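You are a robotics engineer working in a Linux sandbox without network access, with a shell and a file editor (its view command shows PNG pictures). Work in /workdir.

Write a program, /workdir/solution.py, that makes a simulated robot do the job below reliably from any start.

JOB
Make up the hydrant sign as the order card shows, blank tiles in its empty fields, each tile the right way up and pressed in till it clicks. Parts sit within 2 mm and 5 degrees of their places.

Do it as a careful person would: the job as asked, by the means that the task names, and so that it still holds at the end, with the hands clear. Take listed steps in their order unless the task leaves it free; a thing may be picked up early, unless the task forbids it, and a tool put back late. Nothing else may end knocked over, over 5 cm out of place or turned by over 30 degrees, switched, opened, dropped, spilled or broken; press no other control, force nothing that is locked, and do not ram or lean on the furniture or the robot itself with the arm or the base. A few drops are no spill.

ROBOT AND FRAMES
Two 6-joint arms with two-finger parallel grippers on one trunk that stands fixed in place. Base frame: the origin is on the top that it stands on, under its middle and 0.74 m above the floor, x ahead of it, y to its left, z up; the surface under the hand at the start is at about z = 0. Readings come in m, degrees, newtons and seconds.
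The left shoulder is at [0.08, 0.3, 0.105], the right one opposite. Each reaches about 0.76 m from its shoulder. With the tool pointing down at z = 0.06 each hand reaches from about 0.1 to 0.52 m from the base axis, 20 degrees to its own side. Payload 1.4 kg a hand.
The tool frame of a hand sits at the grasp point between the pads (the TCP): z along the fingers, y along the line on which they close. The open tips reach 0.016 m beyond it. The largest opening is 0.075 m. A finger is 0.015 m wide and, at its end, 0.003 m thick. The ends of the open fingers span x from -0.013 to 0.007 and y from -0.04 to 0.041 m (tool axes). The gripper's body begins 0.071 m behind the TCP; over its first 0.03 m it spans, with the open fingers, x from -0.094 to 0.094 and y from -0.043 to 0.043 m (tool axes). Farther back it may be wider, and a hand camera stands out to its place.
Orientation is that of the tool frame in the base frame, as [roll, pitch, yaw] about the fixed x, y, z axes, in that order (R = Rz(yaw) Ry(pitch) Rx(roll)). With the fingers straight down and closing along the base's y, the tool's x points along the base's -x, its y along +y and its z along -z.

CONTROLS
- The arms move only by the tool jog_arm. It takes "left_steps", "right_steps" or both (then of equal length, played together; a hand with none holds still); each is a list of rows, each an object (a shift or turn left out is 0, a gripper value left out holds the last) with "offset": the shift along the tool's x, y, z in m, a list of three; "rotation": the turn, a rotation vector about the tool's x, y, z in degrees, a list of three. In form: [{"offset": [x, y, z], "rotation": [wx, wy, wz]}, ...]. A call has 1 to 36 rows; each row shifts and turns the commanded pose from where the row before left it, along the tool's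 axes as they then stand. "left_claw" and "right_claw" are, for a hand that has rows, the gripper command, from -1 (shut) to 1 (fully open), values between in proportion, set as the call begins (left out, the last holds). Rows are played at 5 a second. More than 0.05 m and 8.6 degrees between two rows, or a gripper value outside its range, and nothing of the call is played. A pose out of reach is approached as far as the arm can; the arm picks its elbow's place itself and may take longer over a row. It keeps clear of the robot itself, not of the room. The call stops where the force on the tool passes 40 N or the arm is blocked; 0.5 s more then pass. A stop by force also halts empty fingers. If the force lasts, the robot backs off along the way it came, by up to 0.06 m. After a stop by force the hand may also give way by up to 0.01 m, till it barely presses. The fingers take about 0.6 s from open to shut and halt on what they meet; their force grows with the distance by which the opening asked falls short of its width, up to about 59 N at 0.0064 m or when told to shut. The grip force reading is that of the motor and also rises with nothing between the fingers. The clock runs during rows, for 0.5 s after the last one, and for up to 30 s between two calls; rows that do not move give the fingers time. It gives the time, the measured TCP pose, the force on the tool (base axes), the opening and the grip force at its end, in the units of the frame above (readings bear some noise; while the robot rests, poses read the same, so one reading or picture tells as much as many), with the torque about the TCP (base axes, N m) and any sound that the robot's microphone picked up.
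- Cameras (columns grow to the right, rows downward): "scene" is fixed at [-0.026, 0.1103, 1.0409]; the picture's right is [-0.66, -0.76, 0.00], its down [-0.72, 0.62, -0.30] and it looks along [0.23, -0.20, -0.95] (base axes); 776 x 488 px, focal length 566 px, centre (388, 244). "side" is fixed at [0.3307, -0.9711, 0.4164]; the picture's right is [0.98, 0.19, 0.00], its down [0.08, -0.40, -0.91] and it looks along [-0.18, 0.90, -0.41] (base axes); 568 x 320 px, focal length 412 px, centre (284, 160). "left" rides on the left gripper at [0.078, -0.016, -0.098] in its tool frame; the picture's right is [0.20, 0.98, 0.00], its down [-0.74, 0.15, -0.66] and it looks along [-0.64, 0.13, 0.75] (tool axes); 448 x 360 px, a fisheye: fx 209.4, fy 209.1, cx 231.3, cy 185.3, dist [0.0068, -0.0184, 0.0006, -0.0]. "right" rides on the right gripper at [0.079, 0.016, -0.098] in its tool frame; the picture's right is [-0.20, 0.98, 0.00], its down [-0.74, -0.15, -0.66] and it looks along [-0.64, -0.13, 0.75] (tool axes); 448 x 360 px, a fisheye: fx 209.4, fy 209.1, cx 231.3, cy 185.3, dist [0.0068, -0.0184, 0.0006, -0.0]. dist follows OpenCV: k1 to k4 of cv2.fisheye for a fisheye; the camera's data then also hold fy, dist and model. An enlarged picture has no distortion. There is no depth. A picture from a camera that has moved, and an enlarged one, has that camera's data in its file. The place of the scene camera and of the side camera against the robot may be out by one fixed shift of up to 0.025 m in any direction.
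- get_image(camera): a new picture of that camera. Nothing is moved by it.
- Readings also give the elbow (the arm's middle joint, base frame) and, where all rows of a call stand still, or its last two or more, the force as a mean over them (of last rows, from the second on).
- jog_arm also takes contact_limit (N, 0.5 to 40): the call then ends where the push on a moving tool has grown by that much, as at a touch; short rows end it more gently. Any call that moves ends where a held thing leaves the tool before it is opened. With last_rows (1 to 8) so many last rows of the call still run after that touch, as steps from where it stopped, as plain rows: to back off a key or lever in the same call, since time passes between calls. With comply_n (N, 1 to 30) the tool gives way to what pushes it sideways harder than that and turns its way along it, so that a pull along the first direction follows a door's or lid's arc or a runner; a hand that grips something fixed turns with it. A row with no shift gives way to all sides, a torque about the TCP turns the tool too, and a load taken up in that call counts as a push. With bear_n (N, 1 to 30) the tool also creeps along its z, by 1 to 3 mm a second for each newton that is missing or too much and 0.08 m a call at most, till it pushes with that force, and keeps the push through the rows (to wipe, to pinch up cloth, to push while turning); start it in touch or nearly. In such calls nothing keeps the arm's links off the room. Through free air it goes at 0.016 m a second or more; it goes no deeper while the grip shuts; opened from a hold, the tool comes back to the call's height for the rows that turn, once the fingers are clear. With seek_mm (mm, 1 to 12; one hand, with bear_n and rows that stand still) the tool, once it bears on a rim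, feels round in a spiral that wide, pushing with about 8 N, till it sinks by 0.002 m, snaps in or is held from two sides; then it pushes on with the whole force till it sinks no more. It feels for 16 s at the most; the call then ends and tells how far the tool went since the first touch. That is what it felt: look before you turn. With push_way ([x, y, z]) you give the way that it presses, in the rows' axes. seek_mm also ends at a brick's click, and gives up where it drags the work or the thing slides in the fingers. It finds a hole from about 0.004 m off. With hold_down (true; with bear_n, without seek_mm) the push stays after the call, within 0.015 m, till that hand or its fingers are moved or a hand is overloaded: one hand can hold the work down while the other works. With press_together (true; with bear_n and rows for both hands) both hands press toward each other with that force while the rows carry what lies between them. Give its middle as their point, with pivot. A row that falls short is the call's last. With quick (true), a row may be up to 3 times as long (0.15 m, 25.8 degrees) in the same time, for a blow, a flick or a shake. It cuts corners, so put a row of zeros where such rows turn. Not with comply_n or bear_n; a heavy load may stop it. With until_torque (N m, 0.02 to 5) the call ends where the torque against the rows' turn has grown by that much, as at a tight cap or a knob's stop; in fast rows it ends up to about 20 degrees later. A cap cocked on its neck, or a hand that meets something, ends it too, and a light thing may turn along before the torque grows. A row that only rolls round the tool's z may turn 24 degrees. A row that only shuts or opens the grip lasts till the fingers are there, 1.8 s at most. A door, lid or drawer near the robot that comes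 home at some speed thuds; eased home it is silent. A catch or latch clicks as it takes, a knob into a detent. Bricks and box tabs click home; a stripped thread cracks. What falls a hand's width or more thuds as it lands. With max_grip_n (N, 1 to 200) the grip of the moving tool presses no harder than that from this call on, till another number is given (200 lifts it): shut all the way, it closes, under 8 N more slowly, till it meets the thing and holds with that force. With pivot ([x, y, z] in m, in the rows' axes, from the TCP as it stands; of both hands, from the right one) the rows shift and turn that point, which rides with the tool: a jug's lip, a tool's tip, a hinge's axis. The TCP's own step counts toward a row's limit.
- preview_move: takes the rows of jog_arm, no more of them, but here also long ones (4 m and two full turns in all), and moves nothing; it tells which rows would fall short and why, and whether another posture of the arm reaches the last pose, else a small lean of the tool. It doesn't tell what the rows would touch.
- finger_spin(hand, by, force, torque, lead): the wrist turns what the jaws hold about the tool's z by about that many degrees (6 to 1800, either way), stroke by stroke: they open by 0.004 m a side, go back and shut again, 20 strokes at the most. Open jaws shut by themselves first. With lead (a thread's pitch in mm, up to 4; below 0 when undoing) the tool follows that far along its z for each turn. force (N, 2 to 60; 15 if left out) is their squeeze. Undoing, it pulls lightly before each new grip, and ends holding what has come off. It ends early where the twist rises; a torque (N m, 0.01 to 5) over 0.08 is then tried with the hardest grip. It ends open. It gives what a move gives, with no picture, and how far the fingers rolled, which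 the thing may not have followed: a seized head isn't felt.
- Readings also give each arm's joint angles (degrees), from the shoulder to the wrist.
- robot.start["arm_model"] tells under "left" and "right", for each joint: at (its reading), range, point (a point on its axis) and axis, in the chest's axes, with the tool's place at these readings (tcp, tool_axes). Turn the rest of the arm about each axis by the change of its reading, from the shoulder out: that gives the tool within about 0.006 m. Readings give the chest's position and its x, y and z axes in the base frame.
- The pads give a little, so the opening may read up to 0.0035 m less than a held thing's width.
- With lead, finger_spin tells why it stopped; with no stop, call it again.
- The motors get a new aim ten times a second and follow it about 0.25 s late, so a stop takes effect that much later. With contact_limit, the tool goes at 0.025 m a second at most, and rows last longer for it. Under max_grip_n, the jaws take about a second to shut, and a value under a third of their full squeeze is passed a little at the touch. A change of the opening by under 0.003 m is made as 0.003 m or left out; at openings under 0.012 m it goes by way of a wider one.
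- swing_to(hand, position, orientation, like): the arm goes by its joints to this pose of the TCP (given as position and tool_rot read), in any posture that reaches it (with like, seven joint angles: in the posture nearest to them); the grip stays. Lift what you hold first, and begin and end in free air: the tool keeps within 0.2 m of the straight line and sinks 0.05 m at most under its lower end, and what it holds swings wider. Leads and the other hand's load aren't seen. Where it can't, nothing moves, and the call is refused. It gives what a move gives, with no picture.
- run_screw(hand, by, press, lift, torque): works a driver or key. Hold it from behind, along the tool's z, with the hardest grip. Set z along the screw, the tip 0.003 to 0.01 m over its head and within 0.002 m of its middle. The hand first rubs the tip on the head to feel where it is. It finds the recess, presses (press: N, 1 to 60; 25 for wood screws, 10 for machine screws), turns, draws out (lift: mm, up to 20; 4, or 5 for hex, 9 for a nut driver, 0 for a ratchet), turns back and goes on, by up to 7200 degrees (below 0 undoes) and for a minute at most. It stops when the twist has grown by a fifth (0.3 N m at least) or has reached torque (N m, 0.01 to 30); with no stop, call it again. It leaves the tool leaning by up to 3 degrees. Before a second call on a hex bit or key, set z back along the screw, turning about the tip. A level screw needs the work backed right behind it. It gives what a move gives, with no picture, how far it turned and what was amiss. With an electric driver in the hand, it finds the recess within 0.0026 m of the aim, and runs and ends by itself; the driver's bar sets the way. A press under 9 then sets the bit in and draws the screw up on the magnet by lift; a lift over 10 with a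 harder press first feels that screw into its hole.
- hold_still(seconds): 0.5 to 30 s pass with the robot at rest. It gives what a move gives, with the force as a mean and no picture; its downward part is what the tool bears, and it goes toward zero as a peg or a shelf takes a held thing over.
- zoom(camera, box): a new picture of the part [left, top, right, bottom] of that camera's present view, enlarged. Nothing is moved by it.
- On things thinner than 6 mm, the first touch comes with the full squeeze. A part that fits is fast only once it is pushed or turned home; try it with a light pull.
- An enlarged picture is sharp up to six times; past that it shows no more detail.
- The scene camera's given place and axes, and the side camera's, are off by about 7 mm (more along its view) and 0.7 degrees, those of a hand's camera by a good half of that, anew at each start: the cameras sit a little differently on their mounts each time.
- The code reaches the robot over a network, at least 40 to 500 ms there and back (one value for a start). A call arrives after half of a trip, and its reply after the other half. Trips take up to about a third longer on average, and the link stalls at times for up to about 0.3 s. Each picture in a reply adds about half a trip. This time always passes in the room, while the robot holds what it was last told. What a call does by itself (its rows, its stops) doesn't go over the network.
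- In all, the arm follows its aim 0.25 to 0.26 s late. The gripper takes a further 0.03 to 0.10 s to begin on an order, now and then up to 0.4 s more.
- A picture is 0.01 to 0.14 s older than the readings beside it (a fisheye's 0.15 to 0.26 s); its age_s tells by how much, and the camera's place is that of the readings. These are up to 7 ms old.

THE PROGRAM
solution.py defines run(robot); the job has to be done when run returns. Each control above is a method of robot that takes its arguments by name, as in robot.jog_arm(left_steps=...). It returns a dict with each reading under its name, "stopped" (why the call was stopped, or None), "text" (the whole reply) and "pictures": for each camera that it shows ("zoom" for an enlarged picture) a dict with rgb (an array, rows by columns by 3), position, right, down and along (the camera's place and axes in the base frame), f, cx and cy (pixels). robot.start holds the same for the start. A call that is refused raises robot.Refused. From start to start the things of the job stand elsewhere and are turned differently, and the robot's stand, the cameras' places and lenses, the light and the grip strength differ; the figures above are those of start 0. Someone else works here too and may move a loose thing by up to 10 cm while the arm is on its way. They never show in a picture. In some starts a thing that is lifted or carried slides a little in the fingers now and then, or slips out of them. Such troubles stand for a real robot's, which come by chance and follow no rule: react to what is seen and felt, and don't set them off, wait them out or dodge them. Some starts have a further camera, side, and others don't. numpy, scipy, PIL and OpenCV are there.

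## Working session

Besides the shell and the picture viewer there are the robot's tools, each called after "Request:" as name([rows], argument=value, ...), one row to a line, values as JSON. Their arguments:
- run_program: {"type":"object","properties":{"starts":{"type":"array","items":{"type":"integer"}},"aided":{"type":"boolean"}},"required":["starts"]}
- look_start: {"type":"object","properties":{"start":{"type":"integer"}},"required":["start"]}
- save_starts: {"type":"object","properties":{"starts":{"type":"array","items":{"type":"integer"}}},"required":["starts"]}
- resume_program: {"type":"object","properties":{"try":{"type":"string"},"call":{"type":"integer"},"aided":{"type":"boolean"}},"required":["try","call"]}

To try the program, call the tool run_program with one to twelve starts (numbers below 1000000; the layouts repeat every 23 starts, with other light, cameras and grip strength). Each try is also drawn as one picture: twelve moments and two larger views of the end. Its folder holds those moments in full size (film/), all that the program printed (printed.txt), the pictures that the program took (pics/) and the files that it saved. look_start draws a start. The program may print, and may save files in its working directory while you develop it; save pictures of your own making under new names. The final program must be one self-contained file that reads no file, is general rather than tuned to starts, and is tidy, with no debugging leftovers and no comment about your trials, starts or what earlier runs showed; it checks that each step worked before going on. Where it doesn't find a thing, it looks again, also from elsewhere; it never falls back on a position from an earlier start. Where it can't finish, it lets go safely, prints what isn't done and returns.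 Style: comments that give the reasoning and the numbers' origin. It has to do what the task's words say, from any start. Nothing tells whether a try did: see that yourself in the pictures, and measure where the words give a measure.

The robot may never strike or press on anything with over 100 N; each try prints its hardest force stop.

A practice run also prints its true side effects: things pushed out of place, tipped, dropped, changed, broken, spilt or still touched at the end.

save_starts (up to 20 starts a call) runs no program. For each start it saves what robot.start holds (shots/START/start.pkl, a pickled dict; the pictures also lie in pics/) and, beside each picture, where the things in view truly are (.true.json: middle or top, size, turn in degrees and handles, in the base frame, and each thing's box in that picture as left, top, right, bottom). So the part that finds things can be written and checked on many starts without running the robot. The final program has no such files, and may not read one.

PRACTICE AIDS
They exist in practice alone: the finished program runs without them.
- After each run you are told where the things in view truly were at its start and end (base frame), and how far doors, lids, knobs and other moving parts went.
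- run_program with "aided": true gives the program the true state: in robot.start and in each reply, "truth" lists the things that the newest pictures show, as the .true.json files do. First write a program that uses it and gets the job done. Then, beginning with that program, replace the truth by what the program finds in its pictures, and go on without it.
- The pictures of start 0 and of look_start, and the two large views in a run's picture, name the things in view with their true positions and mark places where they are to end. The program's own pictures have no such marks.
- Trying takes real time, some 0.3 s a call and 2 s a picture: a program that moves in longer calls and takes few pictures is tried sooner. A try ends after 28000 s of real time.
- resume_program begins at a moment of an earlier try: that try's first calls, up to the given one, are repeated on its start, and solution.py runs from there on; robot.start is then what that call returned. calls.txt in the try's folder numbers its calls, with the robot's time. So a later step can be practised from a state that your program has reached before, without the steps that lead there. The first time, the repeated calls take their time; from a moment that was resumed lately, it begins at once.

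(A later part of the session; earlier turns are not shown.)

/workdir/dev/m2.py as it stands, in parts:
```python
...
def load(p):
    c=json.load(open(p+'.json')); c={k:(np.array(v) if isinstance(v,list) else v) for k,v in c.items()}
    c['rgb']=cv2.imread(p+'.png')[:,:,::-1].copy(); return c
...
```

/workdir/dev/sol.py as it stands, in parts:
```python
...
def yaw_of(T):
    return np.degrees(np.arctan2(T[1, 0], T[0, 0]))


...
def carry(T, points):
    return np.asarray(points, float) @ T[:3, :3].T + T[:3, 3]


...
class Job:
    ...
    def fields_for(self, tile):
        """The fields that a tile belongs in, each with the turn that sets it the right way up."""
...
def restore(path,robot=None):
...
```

```bash
cd /workdir && cat src/40_job.py
```

```text
# ---------------------------------------------------------------------------
# The job
# ---------------------------------------------------------------------------
FOLDED = np.array([0.0, 0.0, 100.0, 80.0, 90.0, 0.0])  # hand down, 0.25 m from the shoulder and 0.15 m up
PARKED = np.array([-120.0, 10.0, 95.0, 75.0, 90.0, 0.0])  # outward and back, clear of the scene camera's sight


def pointing_down(x, y, tips, yaw):
    """The tool with its fingertips at a height and its camera toward a yaw."""
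    return level(x, y, tips + TIPS, yaw) @ POINT_DOWN


FINGER_GAP = 5.5
BACK = 3.5
SAME_INK = 0.13
ON_TABLE = np.array([10, 10, 3, 0.1, 0.1, 10])


def gripping(yaw):
    """The tool in the frame of a tile that it grips, with its camera toward a yaw."""
    return pointing_down(0, 0, GRIP - THICK, yaw)


def across(size, yaw):
    """How wide a tile is between the fingers."""
    return size[0] if yaw % 180 else size[1]


def raised(tool, tips=TRAVEL):
    return shift(z=tips + TIPS - tool[2, 3]) @ tool


def seat(field):
    """The pose of a field's tile when it is home."""
    return shift(*FIELDS[field][:2], PROUD)


def touching(field, other):
    """Whether only a rib lies between two fields."""
    return 0 <= other < len(FIELDS) and 0 <= field < len(FIELDS) and norm(np.subtract(FIELDS[field][:2], FIELDS[other][:2])) < 30


def tipped(field, way, back, depth, share=1.0):
    """A tile with its corner toward `way` lowest, `back` short of the recess's corner and `depth` in it."""
    x, y, size = FIELDS[field]
    corner = np.r_[way * size / 2, -THICK]
    slopes = np.minimum(np.degrees(2.2 / np.array(size)), 8) * way * share
    tilt = turn_by((-slopes[1], slopes[0], 0))
    return pose(tilt, np.r_[(x, y) + corner[:2] - way * back, -depth] - tilt @ corner)


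def pointing_at(place, target):
    """The tool at a place with its fingers toward a target and its camera above them."""
    way = np.subtract(target, place)
    return (level(*place, np.degrees(np.arctan2(way[1], way[0])) + 180) @ POINT_DOWN
            @ pose(turn_by((0, -np.degrees(np.arccos(-way[2] / norm(way))), 0))))


def rectangle_distance(points, size):
    """How far points lie outside a rectangle round the origin; negative inside."""
    beyond = np.abs(points[..., :2]) - np.array(size) / 2
    return np.linalg.norm(np.maximum(beyond, 0), axis=-1) + np.minimum(beyond.max(-1), 0)


class Job:
    def __init__(self, robot):
        self.robot = robot
        self.arms = [Arm(robot, name) for name in ("left", "right")]
        self.working = None  # the arm that is out of its parking place
        self.scene = self.scene_view = self.card = self.order = None
        self.loose = []  # the tiles on the table
        self.filled = set()  # the fields that hold their tile
        self.carried = None  # the tile in the working hand, its pose in the tool's frame, and the grip's yaw
        self.reached = {}  # which arm gets to which field with which grip
        self.failed = []  # the grips that did not work out

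    # -- keeping clear --
    def clearance(self, arm, angles, opening, tiles=()):
        """The least distance in mm of the hand from the card, the sign, the mast and the given tiles."""
        tool = arm.tool(angles)
        body = [(x, y, z) for x in (-94, 0) for y in (-52, 0, 52) for z in (-75, -115)]
        camera = [(x, y, z) for x in (70, 98) for y in (-30, 30) for z in (-85, -120)]
        points = carry(tool, np.r_[finger_points(opening, -1), finger_points(opening, 1), body, camera])
        wrist = carry(inverse(arm.sign), arm.chain(angles + arm.offsets)[2][3:])
        radii = np.r_[np.zeros(len(points)), 50, 50, 40]
        points = np.r_[points, wrist]
        gaps = [np.maximum(rectangle_distance(points, HOLDER), points[:, 2] - PROUD),
                np.linalg.norm(carry(arm.sign, points)[:, :2], axis=1) - 35]
        gaps += [np.maximum(rectangle_distance(carry(inverse(tile.place), points), tile.size),
                            points[:, 2] - tile.place[2, 3]) for tile in tiles]
        if self.card is not None:  # the card with its stand fills all that lies behind its board
            left, right, bottom, top = CARD_BOARD
            x, y, z = carry(inverse(self.card), points).T
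            gaps.append(np.max([z, left - x, x - right, y - top], axis=0) - 6)
        return float((np.min(gaps, axis=0) - radii).min())

    def sweep(self, arm, start, end):
        """From one posture to another by the joints, but with the fingertips' height changing evenly."""
        heights = [arm.tool(angles)[2, 3] for angles in (start, end)]
        count = int(np.max(np.abs(end - start) / (5, 5, 6, 6, 6, 7))) + 1
        path = []
        for share in np.arange(1, count + 1) / count:
            angles = start + share * (end - start)
            tool = arm.tool(angles)
            levelled = arm.solve(shift(z=np.interp(share, (0, 1), heights) - tool[2, 3]) @ tool, margin=0)
            path.append(angles if levelled is None else levelled)
        return path

    def travel(self, arm, goal, opening=None):
        """Go to a posture over everything on the table, drawing the hand in where the card is in the way."""
        def drawn_in(angles, by):
            tool = arm.tool(angles)
            inward = (arm.foot() - tool[:3, 3]) * (1, 1, 0)
            return arm.solve(pose(place=inward * np.clip(by, 0, max(norm(inward) - 200, 0)) / norm(inward)) @ tool, 0)

        self.call_up(arm)
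        width = max(arm.opening(), opening or 0)
        needed = min(12, self.clearance(arm, arm.aim, width) - 1, self.clearance(arm, goal, width) - 1)
        for by in (0, 40, 80, 130, 200):
            stops = [arm.aim] + [drawn_in(end, by) for end in (arm.aim, goal) if by] + [goal]
            if any(stop is None for stop in stops):
                continue
            path = [angles for start, end in zip(stops, stops[1:]) for angles in self.sweep(arm, start, end)]
            if all(self.clearance(arm, angles, width) >= needed for angles in path):
                if not arm.play(path, opening) or np.abs(arm.angles() - goal).max() > 4:
                    dbg('SHORT', arm.angles(), goal, arm.reply['text'][-300:])  #DBG
                    arm.swing(arm.angles())
                    raise Trouble(f"the {arm.name} arm fell short on its way")
                arm.swing(goal)
                return
        raise Trouble(f"no clear way for the {arm.name} arm")

    def call_up(self, arm):
        """Only one arm is over the table at a time, so the two never meet."""
        if self.working is not arm:
            self.park()
            arm.play(self.sweep(arm, arm.aim, FOLDED))
            self.working = arm

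    def park(self):
        arm = self.working
        if arm is not None:
            self.travel(arm, np.r_[np.clip(arm.aim[0], -60, 20), FOLDED[1:]])
            arm.swing(np.r_[-70, FOLDED[1:]])
            arm.swing(PARKED)
            self.working = None

    # -- the sign, the card and the tiles from afar --
    def scene_zoom(self, box):
        return Picture(self.robot.zoom(camera="scene", box=box)["pictures"]["zoom"])

    def find_sign(self):
        """Find the sign in the scene camera; from here on its middle is the origin of all places."""
        self.scene = Picture(self.robot.get_image(camera="scene")["pictures"]["scene"])
        views = [view for view in framed_fields(self.scene) if tilt_of(self.scene.camera @ view) < 15]
        if not views:
            raise Trouble("the sign is not to be seen")
        picture = self.scene_zoom(self.scene.box_round(views[0], box_corners(SIGN)))
        self.scene_view, agreement = fit_edges(picture, views[0], sign_edges(), (5, 3, 2), np.full(6, 100.0))
        if agreement < 0.6:
            raise Trouble("the sign does not have the expected fields")
        sign = self.scene.camera @ self.scene_view
        dbg('sign', agreement, untwist(sign))  #DBG
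        for arm in self.arms:
            # The camera's place is out by some centimetres, but the sign's height is known.
            arm.sign = level(*sign[:2, 3], SIGN_HEIGHT, yaw_of(sign))

    def read_card(self, picture, world, enlarge):
        """Take the order from a picture that shows the card's whole frame. Returns whether it does."""
        for view in framed_fields(picture):
            if tilt_of(inverse(world) @ view) < 25:
                continue
            close = enlarge(view)
            view, agreement = fit_edges(close, view, lambda eye: PRINT_EDGES, (5, 3, 2), np.full(6, 100.0))
            dbg('card', agreement); overlay('card', close, (view, PRINT_EDGES))  #DBG
            if agreement > 0.9:
                self.order = [read_ink(close, view @ shift(x, y), size) for x, y, size in FIELDS]
                # The card's drawing is larger than the sign, so it is farther off than it seems.
                self.card = inverse(world) @ pose(view[:3, :3], CARD_SCALE * view[:3, 3])
                dbg('card at', untwist(self.card))  #DBG
                return True
        return False

    def find_card(self):
        """Read the card with the scene camera or, where that does not see all of it, with a hand's."""
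        frame = box_corners(SIGN)[:4]
        if self.read_card(self.scene, self.scene_view, lambda view: self.scene_zoom(self.scene.box_round(view, frame))):
            return
        for aside in (0, -100, 100):
            for arm in sorted(self.arms, key=lambda arm: abs(arm.foot()[0])):
                # From above the sign's near edge, with the fingers pointing at where a card behind it stands.
                angles = arm.solve(pointing_at((np.clip(arm.foot()[0], -80, 80), -70, 230), (aside, 240, 150)))
                if angles is None:
                    continue
                self.call_up(arm)
                arm.swing(angles)
                arm.wait(1)
                picture, _, world = arm.look([90, 10, 370, 190])
                overlay('cardwide', picture)  #DBG
                found = self.read_card(picture, world, lambda view: arm.look(arm.lens.box_round(view, frame))[0])
                arm.swing(FOLDED)
                if found:
                    return
        raise Trouble("the order card is not to be seen whole")

    def survey(self):
        """Find the loose tiles with the scene camera, in overlapping enlarged pictures."""
        self.park()
        tiles, base = [], inverse(self.arms[0].sign)
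        size = np.array([self.scene.width, self.scene.height])
        for corner in [(x, y) for x in (0, 0.3, 0.6) for y in (0, 0.3, 0.6)]:
            box = np.r_[size * corner, size * np.add(corner, 0.4)].astype(int)
            ground = self.scene.on_plane(self.scene_view @ shift(z=TABLE), box[[0, 1, 2, 1, 2, 3, 0, 3]].reshape(4, 2))
            reach = carry(base, [(0, -750, 0), (620, 750, 0)])  # what either hand can get to
            low = np.maximum(ground[:, :2].min(0), reach[:, :2].min(0))
            high = np.minimum(ground[:, :2].max(0), reach[:, :2].max(0))
            if (high - low).min() < 60:
                continue
            picture = self.scene_zoom(box.tolist())
            found = find_tiles(picture, self.scene_view, (low + high) / 2, 2 * ((high - low) // 2),
                               ALONG_TABLE, picture.cover(self.standing(self.scene_view)))
            overlay('survey', picture, *[(self.scene_view @ t.place, tile_edges(t.size)) for t in found])  #DBG
            tiles += found
        self.loose = []
        for tile in sorted(tiles, key=lambda tile: -tile.agreement):
            if all(norm(tile.place[:2, 3] - other.place[:2, 3]) > 12 for other in self.loose):
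                self.loose.append(tile)

    def standing(self, world):
        """The sign and the card as bodies in a picture: their white is no tile."""
        bodies = [(world, box_corners(SIGN, PROUD, 0))]
        if self.card is not None:
            left, right, bottom, top = CARD_BOARD
            bodies.append((world @ self.card, np.array([(x, y, 0) for x in (left, right) for y in (bottom, top)])))
        return bodies

    def fields_for(self, tile):
        """The fields that a tile belongs in, each with the turn that sets it the right way up."""
        distances = {(field, turn): ink_distance(self.order[field], ink)
                     for field in range(len(FIELDS)) if FIELDS[field][2] == tile.size
                     for turn, ink in ((0, tile.ink), (180, tile.ink[::-1, ::-1].copy()))}
        limit = min(min(distances.values()) + 0.05, SAME_INK)
        fits = [fit for fit, distance in distances.items() if distance < limit]
        # H and 0 read the same upside down, but like all characters they are printed 0.2 mm above the middle.
        return [(field, turn) for field, turn in fits
                if (field, 180 - turn) not in fits or tile.rise * (90 - turn) >= 0]

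    # -- getting to know an arm --
    def viewpoints(self, arm):
        """Tool poses over the sign and, for an arm that does not reach it, some that look at it from afar."""
        side = np.sign(arm.foot()[0])
        outward = 90 - 90 * side  # a camera at this yaw is on the arm's own side
        for x, y, tips, turn in ((30, -10, 55, 45), (30, -10, 45, 90), (60, 40, 30, 0), (-10, 40, 30, 0), (-60, -50, 30, 0),
                                 (60, -50, 30, 0), (20, -20, 35, -35), (30, 0, 30, 130), (80, 0, 30, 45), (50, -30, 30, 20)):
            yield pointing_down(side * x, y, tips, outward - side * turn)
        for out, height, spin in ((420, 110, 0), (470, 70, 30), (470, 70, -30), (350, 120, 0), (500, 60, 0), (420, 80, 40),
                                  (420, 80, -40)):
            place = np.r_[arm.foot()[:2] * (1 - out / norm(arm.foot()[:2])), height]
            # The camera sees between the fingertips at 32 degrees to the fingers.
            yield pointing_at(place, (0, 0, 0)) @ level(0, 0, 0, spin) @ pose(turn_by((0, 32, 0)))

    def acquaint(self, arm):
        """Look at the empty sign from several postures: that tells where hand and camera truly are."""
        brightest = None
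        for tool in self.viewpoints(arm):
            angles = arm.solve(tool)
            if angles is None or self.clearance(arm, angles, OPENING) < 12 or len(arm.sightings) >= 7:
                continue
            self.travel(arm, angles, OPENING)
            arm.wait(1)
            picture, angles, view = arm.look(arm.WIDE_BOX)
            if arm.sightings:
                view, agreement = fit_edges(picture, view, sign_edges(), (12, 6, 3, 2), np.full(6, 100.0),
                                            picture.cover(arm.fingers(), 10))
            if not arm.sightings or agreement < 0.7:  # most of the error is in the wrist's pitch
                view, agreement = search_sign(picture, [
                    inverse(arm.tool(angles + (0, 0, 0, pitch, 0, 0)) @ arm.mount) @ level(0, 0, z, yaw)
                    for pitch in (-6, -3, 0, 3, 6) for z in (-8, 0, 8) for yaw in (-3, 0, 3)])
            dbg(arm.name, 'sight', agreement, angles); overlay('cal', picture, (view, sign_edges()))  #DBG
            if agreement > 0.7:
                arm.sightings.append((angles, view))
                arm.calibrate()
            red = picture.rgb[..., 0].astype(np.float32)  # in red, all of the sign is lighter than the fingers
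            brightest = red if brightest is None else np.maximum(brightest, red)
        if len(arm.sightings) >= 3:
            arm.tips = picture, find_tip_corners(picture, brightest, arm.mount)
            arm.calibrate()
            keep('tips_' + arm.name, (picture.__dict__, brightest, arm.tips[1], arm.mount, arm.given_mount))  #DBG

    def prepare(self):
        for arm in self.arms:
            arm.swing(FOLDED)
            arm.swing(np.r_[-70, FOLDED[1:]])
            arm.swing(PARKED)
        self.find_sign()
        self.find_card()
        self.survey()
        for arm in self.arms:
            self.acquaint(arm)
```

```bash
cd /workdir && cat src/50_handle.py src/60_plan.py
```

```text
    # -- taking a tile --
    def behold(self, arm, tile, yaw):
        """Bring the hand over a tile and renew what is known of it and of the tiles round it."""
        self.travel(arm, arm.reach(raised(tile.place @ gripping(yaw))), across(tile.size, yaw) + 2 * FINGER_GAP)
        arm.wait(1)
        picture, _, world = arm.look([140, 60, 320, 230])
        found = find_tiles(picture, world, tile.place[:2, 3], (240, 240), ON_TABLE,
                           picture.cover(arm.fingers() + self.standing(world), 4))
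        overlay('tiles', picture, *[(world @ t.place, tile_edges(t.size)) for t in found])  #DBG
        for seen in found:
            if abs(yaw_of(inverse(tile.place) @ seen.place)) > 90:
                seen.turn()
            off = untwist(inverse(tile.place) @ seen.place)
            if seen.size == tile.size and norm(off[:2]) < 15 and abs(off[5]) < 20:
                dbg('seen', seen.agreement, off, ink_distance(tile.ink, seen.ink), 'rise', ink_rise(picture, world @ seen.place, tile.size))  #DBG
                tile.ink = seen.ink
                if yaw % 180 == 0:  # from its side, a tile's two ends look alike
                    tile.rise = ink_rise(picture, world @ seen.place, tile.size)
                return seen.place
        raise Trouble("a tile is not where it was seen")

    def take(self, arm, tile, place, yaw):
        """Grip a tile by the upper half of two sides and lift it."""
        grip, height = gripping(yaw), 0.0
        for _ in range(11):
            arm.creep(arm.reach(shift(z=height) @ place @ grip))
            picture, _, world = arm.look(arm.NEAR_BOX)
            view, agreement = fit_tile(picture, world @ place, tile.size, ON_TABLE, picture.cover(arm.fingers(), 4))
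            overlay('near', picture, (view, tile_edges(tile.size)))  #DBG
            if agreement < 0.45:
                raise Trouble("a tile has gone from under the hand")
            place, held = inverse(world) @ view, arm.mount @ view
            off = untwist(inverse(grip @ held))
            dbg('near', height, agreement, 'place', untwist(place), 'off', off)  #DBG
            if np.abs(off[:2]).max() < 2.5 and abs(off[2]) < 1.2 and np.abs(off[3:5]).max() < 2:
                break
            height = 10.0 - height  # small moves stick and jump, so each try is a new descent
        else:
            raise Trouble("the fingers do not settle beside a tile")
        arm.wait(4, 0)
        # The fingers square the tile up between them; along them it stays as it lay.
        self.loose.remove(tile)
        self.carried = tile, twist(untwist(held @ grip) * (1, 0, 1, 0, 1, 0)) @ inverse(grip), yaw
        arm.play(arm.straight(arm.tool(), raised(arm.tool()), 8) + [arm.reach(raised(arm.tool()))])
        self.check_grip(arm, arm.look(arm.NEAR_BOX)[0])

    def check_grip(self, arm, picture):
        """See that the tile is in the hand as it was. Returns its pose in the tool's frame."""
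        tile, held, yaw = self.carried
        if not self.holding(arm):
            raise Trouble("a tile has slipped from the fingers")
        view, agreement = fit_edges(picture, inverse(arm.mount) @ held, tile_edges(tile.size, False), (8, 5, 3, 2),
                                    np.array([0.3, 0.1, 0.3, 0.2, 0.5, 0.2]), picture.cover(arm.fingers(), 7))
        moved = untwist(inverse(held) @ arm.mount @ view)
        dbg('held', agreement, arm.opening(), untwist(POINT_DOWN @ arm.mount @ view), 'moved', moved)  #DBG
        overlay('held', picture, (view, tile_edges(tile.size, False)))  #DBG
        self.carried = tile, arm.mount @ view, yaw
        if agreement < 0.4 or norm(moved[:3]) > 1.5 or norm(moved[3:]) > 3:
            raise Trouble("a tile has shifted in the fingers")
        return arm.mount @ view

    def holding(self, arm):
        """The pads give by about a millimetre."""
        return self.carried is not None and abs(arm.opening() + 1 - across(self.carried[0].size, self.carried[2])) < 2.5

    def let_go(self, arm):
        """Open the fingers a little, with no strain left in the arm to drag the tile, and rise."""
        arm.play([arm.angles()] * 2)
        arm.wait(2, arm.opening() + 9)
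        self.carried = None
        arm.creep(arm.reach(shift(z=12) @ arm.tool()))

    def put(self, arm, place):
        """Lay the carried tile on the table."""
        tile, held, _ = self.carried
        tool = place @ inverse(held)
        self.travel(arm, arm.reach(raised(tool)))
        if not self.holding(arm):
            raise Trouble("a tile has slipped from the fingers")
        low = arm.reach(tool)
        arm.play(arm.straight(arm.tool(), tool, 4) + [low + arm.leaning(low, np.array([0, 0, -4.0]), place[:3, 3])] * 3)
        lies = arm.tool() @ held
        dbg('put', untwist(inverse(place) @ lies), arm.force())  #DBG
        tile.place = level(*lies[:2, 3], TABLE + THICK, yaw_of(lies))
        self.let_go(arm)
        self.loose.append(tile)

    # -- setting a tile in its field --
    def locate(self, arm):
        """The tool's true pose over the sign, what turns true poses into the arm's own, and the picture."""
        picture, angles, world = arm.look(arm.NEAR_BOX)
        bodies = [(inverse(arm.mount) @ self.carried[1], box_corners(self.carried[0].size))] if self.carried else []
        view, agreement = world, 0.0
        for rise in (0, 3, 6):  # under load the arm bends, and the hand is higher than the motors tell
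            guess = world @ shift(z=-rise)
            tiles = [(guess @ seat(field), box_corners(np.add(FIELDS[field][2], 3), 1.5, -PROUD)) for field in self.filled]
            view, agreement = fit_edges(picture, guess, sign_edges(self.filled), (14, 8, 4, 2, 2), np.array([10, 10, 10, 1, 1, 1]),
                                        picture.cover(arm.fingers() + bodies + tiles, 4))
            if agreement > 0.75:
                break
        overlay('locate', picture, (view, sign_edges(self.filled)))  #DBG
        tool = inverse(arm.mount @ view)
        dbg('locate', agreement, rise, untwist(inverse(tool) @ arm.tool(angles)), 'F', arm.force())  #DBG
        if agreement <= 0.75:
            raise Trouble("the hand's camera does not make out the sign")
        return tool, arm.tool(angles) @ inverse(tool), picture

    def insert(self, arm, field, turn):
        """Dip the carried tile's corner into its recess, slide it into the recess's corner, and level it."""
        upright = level(0, 0, 0, turn)
        held, drift = self.carried[1] @ upright, np.eye(4)
        way = np.array([-1 if field - 1 in self.filled and touching(field - 1, field) else 1, 1])

        def aim(place, push=(0, 0), down=0.0):
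            angles = arm.reach(drift @ place @ inverse(held))
            return angles + arm.leaning(angles, np.r_[way * push, -down], carry(drift @ place, (0, 0, -THICK)))

        self.travel(arm, arm.reach(raised(tipped(field, way, BACK, 0) @ inverse(held))))
        for _ in range(4):
            for _ in range(4):
                if not self.holding(arm):
                    raise Trouble("a tile has slipped from the fingers")
                arm.creep(aim(tipped(field, way, BACK, -7)))
                tool, drift, picture = self.locate(arm)
                held = self.check_grip(arm, picture) @ upright
                off = untwist(inverse(tipped(field, way, BACK, -7)) @ tool @ held)
                dbg('hover', off)  #DBG
                if np.abs(off[:2]).max() < 2:
                    break
            path = [aim(tipped(field, way, BACK, depth), down=down) for depth, down in ((-5, 1), (-3, 1), (-1, 2), (1, 3), (1.5, 3))]
            path += [aim(tipped(field, way, (BACK, 0), 2), (0, push), 3) for push in (2, 4, 6, 6)]
            path += [aim(tipped(field, way, 0, 2), push, 3) for push in ((2, 5), (4, 3), (6, 1), (6, 1), (4, 4), (1, 6), (1, 6))]
            path += [aim(tipped(field, way, 0, 2 + share, 1 - share), (2, 2), 4 + 2 * share) for share in (0.25, 0.5, 0.75, 1, 1)]
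            arm.play(path)
            off = untwist(inverse(seat(field)) @ self.locate(arm)[0] @ held)
            dbg('flat', field, off)  #DBG
            if np.abs(off[:2]).max() < 1.3 and off[2] < 2.4:
                self.let_go(arm)
                return drift
            way = way * (1, -1)
        raise Trouble("a tile does not go into its recess")

    def press(self, arm, field, drift):
        """Press a tile home with the tips of the shut fingers, harder by steps till it snaps."""
        x, y, _ = FIELDS[field]
        yaw = 180 * round(yaw_of(arm.tool()) / 180)

        def aim(tips, down=0.0):
            tool = drift @ pointing_down(x, y, tips, yaw)
            angles = arm.reach(tool)
            return angles + arm.leaning(angles, np.array([0, 0, -down]), carry(tool, (0, 0, TIPS)))

        self.filled.add(field)
        arm.play([aim(PROUD + 10)] * 3 + [aim(PROUD + 7), aim(PROUD + 4, 1), aim(PROUD + 2, 3)] + [aim(PROUD + 1, 4)] * 2, 0)
        tips = carry(self.locate(arm)[0], (0, 0, TIPS)) - (x, y, PROUD)
        dbg('touch', tips)  #DBG
        for down in (12, 20, 26, 32, 38, 44, 50, 56):
            if "snap" in arm.heard or not arm.play([aim(PROUD, down - 3)] + [aim(PROUD, down)] * 2):
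                break
            dbg('press', down, arm.force())  #DBG
        arm.play([aim(PROUD, down / 2), aim(PROUD), aim(PROUD + 10), aim(TRAVEL), aim(TRAVEL)])
        if "snap" not in arm.heard:
            self.filled.remove(field)
            raise Trouble("a tile does not snap in")

    # -- what to do next --
    def open_fields(self):
        """The fields that may be filled now.

        A tile needs room on one side to slide in, and the fingers are wider than a narrow tile: so the
        narrow fields come before their neighbours, and no empty field is left between two tiles.
        """
        def may_wait(other, field):
            beyond = 2 * other - field
            hemmed = touching(other, beyond) and (beyond in self.filled or FIELDS[beyond][2] == NARROW)
            return FIELDS[other][2] != NARROW and not hemmed

        return [field for field in range(len(FIELDS)) if field not in self.filled and all(
            may_wait(other, field) for other in (field - 1, field + 1) if touching(field, other) and other not in self.filled)]

    def can_grip(self, arm, tile, place, yaw, room):
        """Whether an arm gets its open fingers round a tile at a place with that much room to spare."""
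        tool = place @ gripping(yaw)
        if any(other is arm and norm(untwist(inverse(tried) @ tool)) < 8 for other, tried in self.failed):
            return False
        others = [other for other in self.loose if other is not tile and norm(other.place[:2, 3] - place[:2, 3]) < 90]
        opening = across(tile.size, yaw) + 2 * FINGER_GAP
        return all(angles is not None and self.clearance(arm, angles, opening, others) > room
                   for angles in (arm.solve(stop, 3) for stop in (tool, raised(tool))))

    def can_set(self, arm, field, yaw):
        """Whether an arm reaches a field with some way to spare, for leaning on its tile."""
        if (arm.name, field, yaw) not in self.reached:
            tool = seat(field) @ gripping(yaw)
            outward = (tool[:3, 3] - arm.foot()) * (1, 1, 0)
            stops = [arm.solve(pose(place=15 * outward / norm(outward)) @ stop, 6) for stop in (tool, raised(tool))]
            self.reached[arm.name, field, yaw] = len(arm.sightings) >= 3 and all(angles is not None for angles in stops)
        return self.reached[arm.name, field, yaw]

    def ways_in(self, tile, place, fits, room):
        """How a tile at a place can be taken straight to one of the fields: arm, yaw, field and turn."""
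        return ((arm, yaw, field, turn) for arm in self.by_turn() for yaw in (0, 180) for field, turn in fits
                if self.can_set(arm, field, (yaw + turn) % 360) and self.can_grip(arm, tile, place, yaw, room))

    def by_turn(self):
        return sorted(self.arms, key=lambda arm: arm is not self.working)

    def free_places(self, tile, near):
        """Places on the table where a tile would lie well apart from all else, the nearest first."""
        base = inverse(self.arms[0].sign)
        spots = carry(base, [(x, y, 0) for x in range(130, 460, 20) for y in range(-460, 461, 20)])[:, :2]
        free = rectangle_distance(spots, HOLDER) > 40
        for other in self.loose:
            free &= (other is tile) | (np.linalg.norm(spots - other.place[:2, 3], axis=1) > 62)
        for arm in self.arms:
            free &= np.linalg.norm(spots - arm.foot()[:2], axis=1) > 190
        return sorted(spots[free], key=lambda spot: norm(spot - near[:2]))

    def relay(self, arm, tile, fits, room):
        """A grip for this arm and a place to lay a tile from where it can be taken to one of the fields."""
        yaws = [yaw for yaw in (0, 180, 90, 270) if self.can_grip(arm, tile, tile.place, yaw, room)]
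        setters = [other for other in self.arms if any(self.can_set(other, field, yaw) for field, _ in fits for yaw in (0, 180))]
        for spot in self.free_places(tile, tile.place[:3, 3]) if yaws and setters else []:
            if norm(spot - arm.foot()[:2]) > 470 or min(norm(spot - other.foot()[:2]) for other in setters) > 470:
                continue
            for turn in (0, 180, 45, -45, 135, -135, 90, -90):
                place = level(*spot, TABLE + THICK, turn)
                yaw = next((yaw for yaw in yaws if self.can_grip(arm, tile, place, yaw, 8)), None)
                if yaw is not None and all(any(self.ways_in(tile, place @ level(0, 0, 0, off), fits, 8)) for off in (-10, 10)):
                    return yaw, place
        return None

    def plan(self):
        """The next move: arm, tile, the grip's yaw, and a field with the tile's turn or else a place."""
        now = self.open_fields()
        due = [(tile, [fit for fit in self.fields_for(tile) if fit[0] in now]) for tile in self.loose]
        due = [(tile, fits) for tile, fits in due if fits]
        for room in (3, 1, -1):
            ways = [(tile, fits, list(self.ways_in(tile, tile.place, fits, room))) for tile, fits in due]
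            direct = {field for _, _, options in ways for _, _, field, _ in options}
            for arm in self.by_turn():
                for tile, _, options in ways:
                    for other, yaw, field, turn in options:
                        if other is arm:
                            return arm, tile, yaw, (field, turn)
                for tile, fits, options in ways:
                    move = None if options or direct.issuperset(field for field, _ in fits) else self.relay(arm, tile, fits, room)
                    if move:
                        return arm, tile, *move
        raise Trouble("no tile for an open field is in reach")

    def step(self):
        arm, tile, yaw, goal = self.plan()
        dbg('PLAN', arm.name, tile.size, untwist(tile.place), yaw, goal if isinstance(goal, tuple) else untwist(goal))  #DBG
        fits = self.fields_for(tile)
        place = self.behold(arm, tile, yaw)
        if self.fields_for(tile) != fits and not (isinstance(goal, tuple) and goal in self.fields_for(tile)):
            return  # from close by it is another tile, or the other way up
        try:
            self.take(arm, tile, place, yaw)
        except Trouble:
            raise
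        if isinstance(goal, tuple):
            arm.heard = ""
            self.press(arm, goal[0], self.insert(arm, *goal))
            checkpoint(self, f'set{len(self.filled)}')  #DBG
        else:
            self.put(arm, goal)

    def recover(self):
        """Lay down what is in the hand, and look at the table anew."""
        arm = self.working
        if arm is not None:
            arm.play(arm.straight(arm.tool(), raised(arm.tool(), max(TRAVEL, arm.tool()[2, 3] - TIPS)), 6))
            if self.holding(arm):
                tile, _, yaw = self.carried
                places = (level(*spot, TABLE + THICK, turn) for spot in self.free_places(tile, arm.tool()[:3, 3])
                          for turn in (0, 180, 90, -90))
                self.put(arm, next(place for place in places if self.can_grip(arm, tile, place, yaw, 8)))
        self.carried = None
        self.survey()

    def make_up(self):
        troubles = 0
        while len(self.filled) < len(FIELDS) and troubles < 6:
            try:
                self.step()
            except Trouble as trouble:
                dbg('TROUBLE', trouble); checkpoint(self, 'trouble')  #DBG
                troubles += 1
                self.recover()
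        self.park()
```

```bash
cd /workdir && cat dev/hooks.py dev/xall.py dev/build.py dev/dry.py dev/x6.py; ls dev runs | head -100
```

```text
import pickle, json, time as _time, traceback, builtins
np.set_printoptions(suppress=True,precision=2,linewidth=220)
_out=None; _rob=None
def dbg(*a):
    a=[round(float(x),2) if isinstance(x,(float,np.floating)) else x for x in a]
    if _out: builtins.print(f'[{_rob.n} {_rob.t:.0f}s]',*a,file=_out,flush=True)
    else: builtins.print(*a)
def keep(name,obj):
    if _out: pickle.dump(obj,open(f'{name}.pkl','wb'))
def overlay(name,picture,*things):
    im=picture.rgb[...,::-1].copy(); im=cv2.resize(im,None,fx=1,fy=1)
    for (view,edges),col in zip(things,[(0,255,0),(255,0,255),(0,255,255),(255,255,0)]*9):
        e=edges(inverse(view)[:3,3]) if callable(edges) else edges
        for u in picture.pixels(view,e[:,:3]): cv2.circle(im,tuple(np.round(u*8).astype(int).clip(-9999,9999).tolist()),4,col,-1,shift=3)
    if _out: cv2.imwrite(f'o{_rob.n:04d}_{name}.jpg',im)
    return im
def loadpic(p):
    c=json.load(open(p+'.json')); c['rgb']=cv2.imread(p+'.png')[:,:,::-1].copy(); return Picture(c)
class Spy:
    def __init__(s,robot): s.robot=robot; s.start=robot.start; s.Refused=robot.Refused; s.n=0; s.t=0; s.log=[]
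    def __getattr__(s,name):
        def call(**kw):
            r=getattr(s.robot,name)(**kw); s.n+=1; s.t=r.get('time_s',s.t)
            s.log.append((s.n,name,{k:v for k,v in kw.items() if not k.endswith('steps')},{k:v for k,v in r.items() if k not in('pictures','text')}))
            extra={k:v for k,v in r.items() if not k.startswith(('left','right','chest')) and k not in('text','time_s','pictures','truth','taken') and v}
            if extra: dbg('   *',name,extra)
            return r
        return call
def harness(robot,main):
    global _out,_rob
    _out=open('out.txt','w'); _rob=Spy(robot); t=_time.time()
    try: main(_rob)
    except Exception: traceback.print_exc(file=_out); traceback.print_exc(limit=-2)
    dbg('real',_time.time()-t,'cpu',_time.process_time()); pickle.dump(_rob.log,open('log.pkl','wb'))
def checkpoint(job,name,**more):
    if not _out: return
    def strip(a): 
        d=dict(a.__dict__); d.pop('robot'); d['reply']={k:v for k,v in a.reply.items() if k!='pictures'}
        d['lens']=a.lens.__dict__; d['tips']=None if a.tips is None else (a.tips[0].__dict__,a.tips[1]); return d
    d={k:v for k,v in job.__dict__.items() if k not in('robot','arms','working','scene','loose','carried','failed')}; d['failed']=[]; d['carried']=None if job.carried is None else (job.carried[0].__dict__,)+job.carried[1:]
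    pickle.dump(dict(job=d,arms=[strip(a) for a in job.arms],working=None if job.working is None else job.arms.index(job.working),
        scene=job.scene.__dict__,loose=[t.__dict__ for t in job.loose],more=more,n=_rob.n),open(f'c{_rob.n:04d}_{name}.pkl','wb'))
    dbg('checkpoint',name)
def _obj(c,d):
    o=c.__new__(c); o.__dict__.update(d); return o
def restore(path,robot=None):
    d=pickle.load(open(path,'rb')); job=_obj(Job,d['job']); job.robot=robot; job.arms=[]
    for a in d['arms']:
        a=_obj(Arm,a); a.robot=robot; a.lens=_obj(Picture,a.lens)
        if a.tips is not None: a.tips=(_obj(Picture,a.tips[0]),a.tips[1])
        job.arms.append(a)
    job.working=None if d['working'] is None else job.arms[d['working']]
    job.scene=_obj(Picture,d['scene']); job.loose=[_obj(Tile,t) for t in d['loose']]
    if job.__dict__.get('carried'): job.carried=(_obj(Tile,job.carried[0]),)+job.carried[1:]
    if robot is not None: robot.n=d['n']
    return job,d['more']
def main(robot):
    job=Job(robot); job.prepare(); checkpoint(job,'prep')
    dbg('loose',len(job.loose),[job.fields_for(t) for t in job.loose])
    job.make_up()
    dbg('FILLED',len(job.filled)); print('filled',len(job.filled))
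def run(robot): harness(robot,main)
import sys,glob,re
# usage: build.py [final | tail.py]
src=''.join(open(f).read() for f in sorted(glob.glob('/workdir/src/*.py')))
mode=sys.argv[1] if len(sys.argv)>1 else 'lib'
open('/workdir/dev/sol.py','w').write(src+open('/workdir/dev/hooks.py').read())
if mode=='final':
    open('/workdir/solution.py','w').write(''.join(l for l in src.splitlines(True) if '#DBG' not in l))
elif mode!='lib':
    open('/workdir/solution.py','w').write(src+open('/workdir/dev/hooks.py').read()+open(mode).read())
from sol import *
import sys,time
def dry(job):
    n=0;t0=time.time();sw=0;log=[]
    while len(job.filled)<17:
        try: arm,tile,yaw,goal=job.plan()
        except Trouble as e: log.append(str(e)+str(job.open_fields())); break
        sw+=job.working is not arm; job.working=arm
        if isinstance(goal,tuple): job.filled.add(goal[0]); job.loose.remove(tile); log.append(f'{arm.name[0]}{goal[0]}')
        else: log.append(f'{arm.name[0]}[{tile.place[0,3]:.0f},{tile.place[1,3]:.0f}>{goal[0,3]:.0f},{goal[1,3]:.0f} g{yaw}]'); tile.place=goal
        n+=1
        if n>40: break
    print(' '.join(log),'switches',sw,'cpu',round(time.time()-t0,1))
for f in sys.argv[1:]:
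    job,_=restore(f)
    job.__dict__.update(reached={},failed=[],carried=None)
    for t in job.loose: t.rise=0; t.place[2,3]=TABLE+THICK
    dry(job)
def main(robot):
    job,m=restore('/workdir/runs/015_start3/c0131_set.pkl',robot)
    arm=job.arms[1]; field=8; x,y,size=FIELDS[field]
    def aim(tips,f=0):
        T=pointing_down(x,y,tips,0); q=arm.reach(T); return q+arm.leaning(q,np.array([0,0,-f]),carry(T,(0,0,TIPS)))
    def look(name):
        picture,angles,world=arm.look(arm.NEAR_BOX)
        hidden=picture.cover(arm.fingers()+[(world@seat(8),box_corners((31,44)))],4)
        w,ag=fit_edges(picture,world,sign_edges(job.filled),(14,8,4,2,2),np.array([10,10,10,1,1,1]),hidden)
        v,ag2=fit_edges(picture,w@seat(8),tile_edges(size,False),(6,3,2),np.array([.2,.2,3,.2,.2,.2]),picture.cover(arm.fingers(),6))
        overlay(name,picture,(v,tile_edges(size,False)))
        dbg(name,ag,'tips',carry(shift(-x,-y)@inverse(arm.mount@w),(0,0,TIPS)),'tile',ag2,untwist(shift(-x,-y)@inverse(w)@v),'F',arm.force(),arm.reply['text'][arm.reply['text'].find('chest axes')+60:].replace('\n',' | '))
    arm.wait(3,0); look('closed')
    arm.play([aim(t) for t in (20,15,12,10,8,7)]); look('near')
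    for f in (4,8,12,16,20,24,28,32,36):
        arm.play([aim(5,f)]*3); look('press%d'%f)
    arm.play([aim(t,f) for t,f in ((5,15),(5,0),(15,0),(25,0),(25,0))],60); look('up')
def run(robot): harness(robot,main)
dev:
__pycache__
a1.py
a2.py
a3.py
build.py
dry.py
fit.py
hooks.py
kin.py
lib.py
m1.py
m2.py
mont.py
sol.py
t1.py
t2.py
x1.py
x2.py
x3.py
x4.py
x5.py
x6.py
xall.py
xc.py

runs:
003_start0
004_start0
005_start1
005_start3
005_start9
006_start0
007_start0
008_start3
009_start1
009_start3
010_start3
011_start3
012_start3
013_start3
014_start3
015_start3
016_start3
017_start0
017_start1
017_start3
017_start5
```

```bash
cd /workdir && ls runs/017_start3 | head -30; ls runs/017_start3/*survey* runs/017_start0/*survey* runs/017_start5/*survey* | head -40; cat dev/mont.py; ls shots/3 shots/3/pics; python3 -c "
import json;d=json.load(open('shots/3/pics/000_scene.true.json'));print(json.dumps(d)[:1500])"
```

```text
c0089_prep.pkl
c0116_set1.pkl
c0147_set2.pkl
c0177_set3.pkl
c0201_set4.pkl
c0263_set5.pkl
c0279_trouble.pkl
c0318_set6.pkl
c0344_trouble.pkl
calls.txt
film
film.png
log.pkl
o0012_cardwide.jpg
o0013_card.jpg
o0019_survey.jpg
o0020_survey.jpg
o0021_survey.jpg
o0022_survey.jpg
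o0023_survey.jpg
o0024_survey.jpg
o0025_survey.jpg
o0026_survey.jpg
o0027_survey.jpg
o0032_cal.jpg
o0036_cal.jpg
o0040_cal.jpg
o0044_cal.jpg
o0048_cal.jpg
o0052_cal.jpg
runs/017_start0/o0010_survey.jpg
runs/017_start0/o0011_survey.jpg
runs/017_start0/o0012_survey.jpg
runs/017_start0/o0013_survey.jpg
runs/017_start0/o0014_survey.jpg
runs/017_start0/o0015_survey.jpg
runs/017_start0/o0016_survey.jpg
runs/017_start0/o0017_survey.jpg
runs/017_start0/o0181_survey.jpg
runs/017_start0/o0182_survey.jpg
runs/017_start0/o0183_survey.jpg
runs/017_start0/o0184_survey.jpg
runs/017_start0/o0185_survey.jpg
runs/017_start0/o0186_survey.jpg
runs/017_start0/o0187_survey.jpg
runs/017_start0/o0188_survey.jpg
runs/017_start0/o0189_survey.jpg
runs/017_start0/o0202_survey.jpg
runs/017_start0/o0203_survey.jpg
runs/017_start0/o0204_survey.jpg
runs/017_start0/o0205_survey.jpg
runs/017_start0/o0206_survey.jpg
runs/017_start0/o0207_survey.jpg
runs/017_start0/o0208_survey.jpg
runs/017_start0/o0209_survey.jpg
runs/017_start0/o0210_survey.jpg
runs/017_start0/o0276_survey.jpg
runs/017_start0/o0277_survey.jpg
runs/017_start0/o0278_survey.jpg
runs/017_start0/o0279_survey.jpg
runs/017_start0/o0280_survey.jpg
runs/017_start0/o0281_survey.jpg
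runs/017_start0/o0282_survey.jpg
runs/017_start0/o0283_survey.jpg
runs/017_start0/o0284_survey.jpg
runs/017_start0/o0316_survey.jpg
runs/017_start0/o0317_survey.jpg
runs/017_start0/o0318_survey.jpg
runs/017_start0/o0319_survey.jpg
runs/017_start0/o0320_survey.jpg
import sys, cv2, numpy as np
def mont(ims, cols, out=None, scale=1.0, labels=None):
    ims=[cv2.imread(i) if isinstance(i,str) else i for i in ims]
    ims=[cv2.cvtColor(i,cv2.COLOR_GRAY2BGR) if i.ndim==2 else i for i in ims]
    if scale!=1: ims=[cv2.resize(i,None,fx=scale,fy=scale,interpolation=cv2.INTER_AREA if scale<1 else cv2.INTER_CUBIC) for i in ims]
    H=max(i.shape[0] for i in ims);W=max(i.shape[1] for i in ims)
    rows=-(-len(ims)//cols)
    o=np.zeros((rows*H,cols*W,3),np.uint8)
    for k,i in enumerate(ims):
        y,x=k//cols*H,k%cols*W
        o[y:y+i.shape[0],x:x+i.shape[1]]=i
        if labels: cv2.putText(o,str(labels[k]),(x+3,y+14),0,.45,(0,255,255),1)
    if out: cv2.imwrite(out,o)
    return o
if __name__=='__main__':
    fs=sys.argv[4:]
    mont(fs,int(sys.argv[2]),sys.argv[1],float(sys.argv[3]),[f.split('/')[-1][:-4] for f in fs])
shots/3:
pics
start.pkl

shots/3/pics:
000_left.json
000_left.png
000_left.true.json
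000_right.json
000_right.png
000_right.true.json
000_scene.json
000_scene.png
000_scene.true.json
000_side.json
000_side.png
000_side.true.json
{"time_s": 0.0, "things": [{"name": "letter tile", "centre": [0.238, -0.259, 0.005], "size": [0.025, 0.038, 0.009], "yaw": -117.0, "tilt": 0, "foot_top_z": [0.0, 0.009], "box": [489, 234, 511, 259]}, {"name": "digit tile", "centre": [0.173, 0.267, 0.005], "size": [0.025, 0.038, 0.009], "yaw": -89.0, "tilt": 0, "foot_top_z": [0.0, 0.009], "box": [199, 271, 216, 293]}, {"name": "digit tile", "centre": [0.449, -0.203, 0.005], "size": [0.025, 0.038, 0.009], "yaw": -37.0, "tilt": 0, "foot_top_z": [0.0, 0.009], "box": [454, 127, 478, 149]}, {"name": "digit tile", "centre": [0.19, 0.152, 0.005], "size": [0.025, 0.038, 0.009], "yaw": -111.0, "tilt": 0, "foot_top_z": [0.0, 0.009], "box": [261, 260, 283, 284]}, {"name": "number tile", "centre": [0.416, -0.308, 0.005], "size": [0.05, 0.024, 0.009], "yaw": -6.0, "tilt": 0, "foot_top_z": [0.0, 0.009], "box": [514, 141, 529, 168]}, {"name": "digit tile", "centre": [0.396, -0.377, 0.005], "size": [0.025, 0.038, 0.009], "yaw": 51.0, "tilt": 0, "foot_top_z": [0.0, 0.009], "box": [547, 153, 564, 173]}, {"name": "digit tile", "centre": [0.291, 0.17, 0.005], "size": [0.025, 0.038, 0.009], "yaw": -81.0, "tilt": 0, "foot_top_z": [0.0, 0.009], "box": [257, 207, 273, 230]}, {"name": "comma tile", "centre": [0.35, 0.309, 0.005], "size": [0.012, 0.038, 0.009], "yaw": -83.0, "tilt": 0, "foot_top_z": [0.0, 0.009], "box": [188, 177, 196, 199]}, {"name": "digit tile", "centre": [0.327, -0.256, 0.005], "size": [0.025, 0.038, 0.009], "yaw": -88.0, "tilt": 0
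```

```bash
cd /workdir && python3 dev/mont.py view/a.png 3 0.7 runs/017_start3/o00{19,20,21,22,23,24,25,26,27}_survey.jpg && python3 dev/mont.py view/b.png 3 0.7 runs/017_start0/o001[0-7]_survey.jpg && cat > dev/ls.py <<'E'
from sol import *
import sys
for f in sys.argv[1:]:
    job,_=restore(f)
    print(f)
    for t in job.loose: print('  ',t.size,carry(job.arms[0].sign,t.place[:3,3]),round(yaw_of(t.place)),round(t.agreement,2),job.fields_for(t))
E
python3 dev/ls.py runs/017_start{3,5}/c*prep.pkl
```

```text
runs/017_start3/c0089_prep.pkl
   (25.0, 38.0) [388.52 228.49  10.44] 18 1.0 [(9, 0), (9, 180), (10, 0), (10, 180), (12, 0), (12, 180), (13, 0), (13, 180)]
   (25.0, 38.0) [152.99 208.67  10.45] 36 1.0 [(9, 0), (9, 180), (10, 0), (10, 180), (12, 0), (12, 180), (13, 0), (13, 180)]
   (25.0, 38.0) [157.1  268.05  10.44] 1 1.0 [(1, 0), (5, 0)]
   (25.0, 38.0) [174.23 153.35  10.44] 159 1.0 [(3, 0), (3, 180)]
   (25.0, 38.0) [ 432.71 -202.15   10.44] 53 1.0 [(2, 0)]
   (25.0, 38.0) [ 221.75 -257.77   10.44] 153 1.0 [(0, 0), (0, 180)]
   (12.0, 38.0) [ 133.9  -184.52   10.45] 104 1.0 [(11, 0), (11, 180)]
   (25.0, 38.0) [ 379.13 -375.21   10.45] 141 1.0 [(1, 0), (5, 0)]
   (12.0, 38.0) [ 181.14 -423.03   10.44] 124 1.0 [(7, 0), (15, 0)]
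   (25.0, 38.0) [ 328.15 -204.86   10.44] 175 0.98 [(9, 0), (9, 180), (10, 0), (10, 180), (12, 0), (12, 180), (13, 0), (13, 180)]
   (12.0, 38.0) [333.32 309.83  10.45] 7 0.94 [(7, 0), (15, 0)]
   (50.0, 24.0) [ 399.77 -306.18   10.44] 84 0.94 [(4, 0)]
   (25.0, 38.0) [430.48 164.15  10.45] 142 0.92 [(9, 0), (9, 180), (10, 0), (10, 180), (12, 0), (12, 180), (13, 0), (13, 180)]
   (25.0, 38.0) [301.31 263.77  10.44] 165 0.92 [(14, 180)]
   (25.0, 38.0) [354.46 173.93  10.44] 0 0.89 [(16, 0)]
   (25.0, 38.0) [ 310.07 -254.87   10.44] 2 0.85 [(8, 0)]
   (25.0, 38.0) [274.38 170.52  10.45] 9 0.81 [(6, 0)]
   (12.0, 38.0) [490.91  92.99  10.45] 95 0.5 []
runs/017_start5/c0088_prep.pkl
   (25.0, 38.0) [452.84 232.27  18.46] 20 1.0 [(9, 0), (9, 180), (10, 0), (10, 180), (12, 0), (12, 180), (13, 0), (13, 180)]
   (25.0, 38.0) [ 290.21 -230.28   18.46] 141 1.0 [(9, 0), (9, 180), (10, 0), (10, 180), (12, 0), (12, 180), (13, 0), (13, 180)]
   (12.0, 38.0) [ 317.12 -365.88   18.46] 115 1.0 [(7, 180), (15, 180)]
   (25.0, 38.0) [ 432.31 -211.18   18.46] 40 1.0 [(2, 0)]
   (25.0, 38.0) [ 416.33 -381.95   18.46] 121 1.0 [(1, 0), (5, 0)]
   (25.0, 38.0) [189.28 168.21  18.46] 14 1.0 [(3, 0), (3, 180)]
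   (25.0, 38.0) [139.46 221.74  18.46] 166 1.0 [(9, 0), (9, 180), (10, 0), (10, 180), (12, 0), (12, 180), (13, 0), (13, 180)]
   (25.0, 38.0) [297.07 279.34  18.46] 166 0.99 [(1, 180), (5, 180)]
   (25.0, 38.0) [ 317.25 -301.48   18.46] 157 0.99 [(8, 180)]
   (12.0, 38.0) [109.61 366.53  18.46] 49 0.97 [(7, 180), (15, 180)]
   (50.0, 24.0) [ 448.3  -276.01   18.46] 107 0.9 [(4, 180)]
   (25.0, 38.0) [380.7  262.35  18.46] 161 0.87 [(14, 180)]
   (25.0, 38.0) [323.73 181.37  18.46] 2 0.86 [(6, 0)]
   (25.0, 38.0) [424.99 165.89  18.46] 159 0.81 [(16, 180)]
   (25.0, 38.0) [  96.42 -140.38   18.46] 67 0.78 [(0, 0), (0, 180)]
   (25.0, 38.0) [275.16 331.62  18.46] 178 0.77 [(9, 0), (9, 180), (10, 0), (10, 180), (12, 0), (12, 180), (13, 0), (13, 180)]
   (12.0, 38.0) [ 199.85 -231.75   18.46] 78 0.75 [(11, 0), (11, 180)]
   (12.0, 38.0) [12.85 43.37 18.46] 166 0.54 []
```

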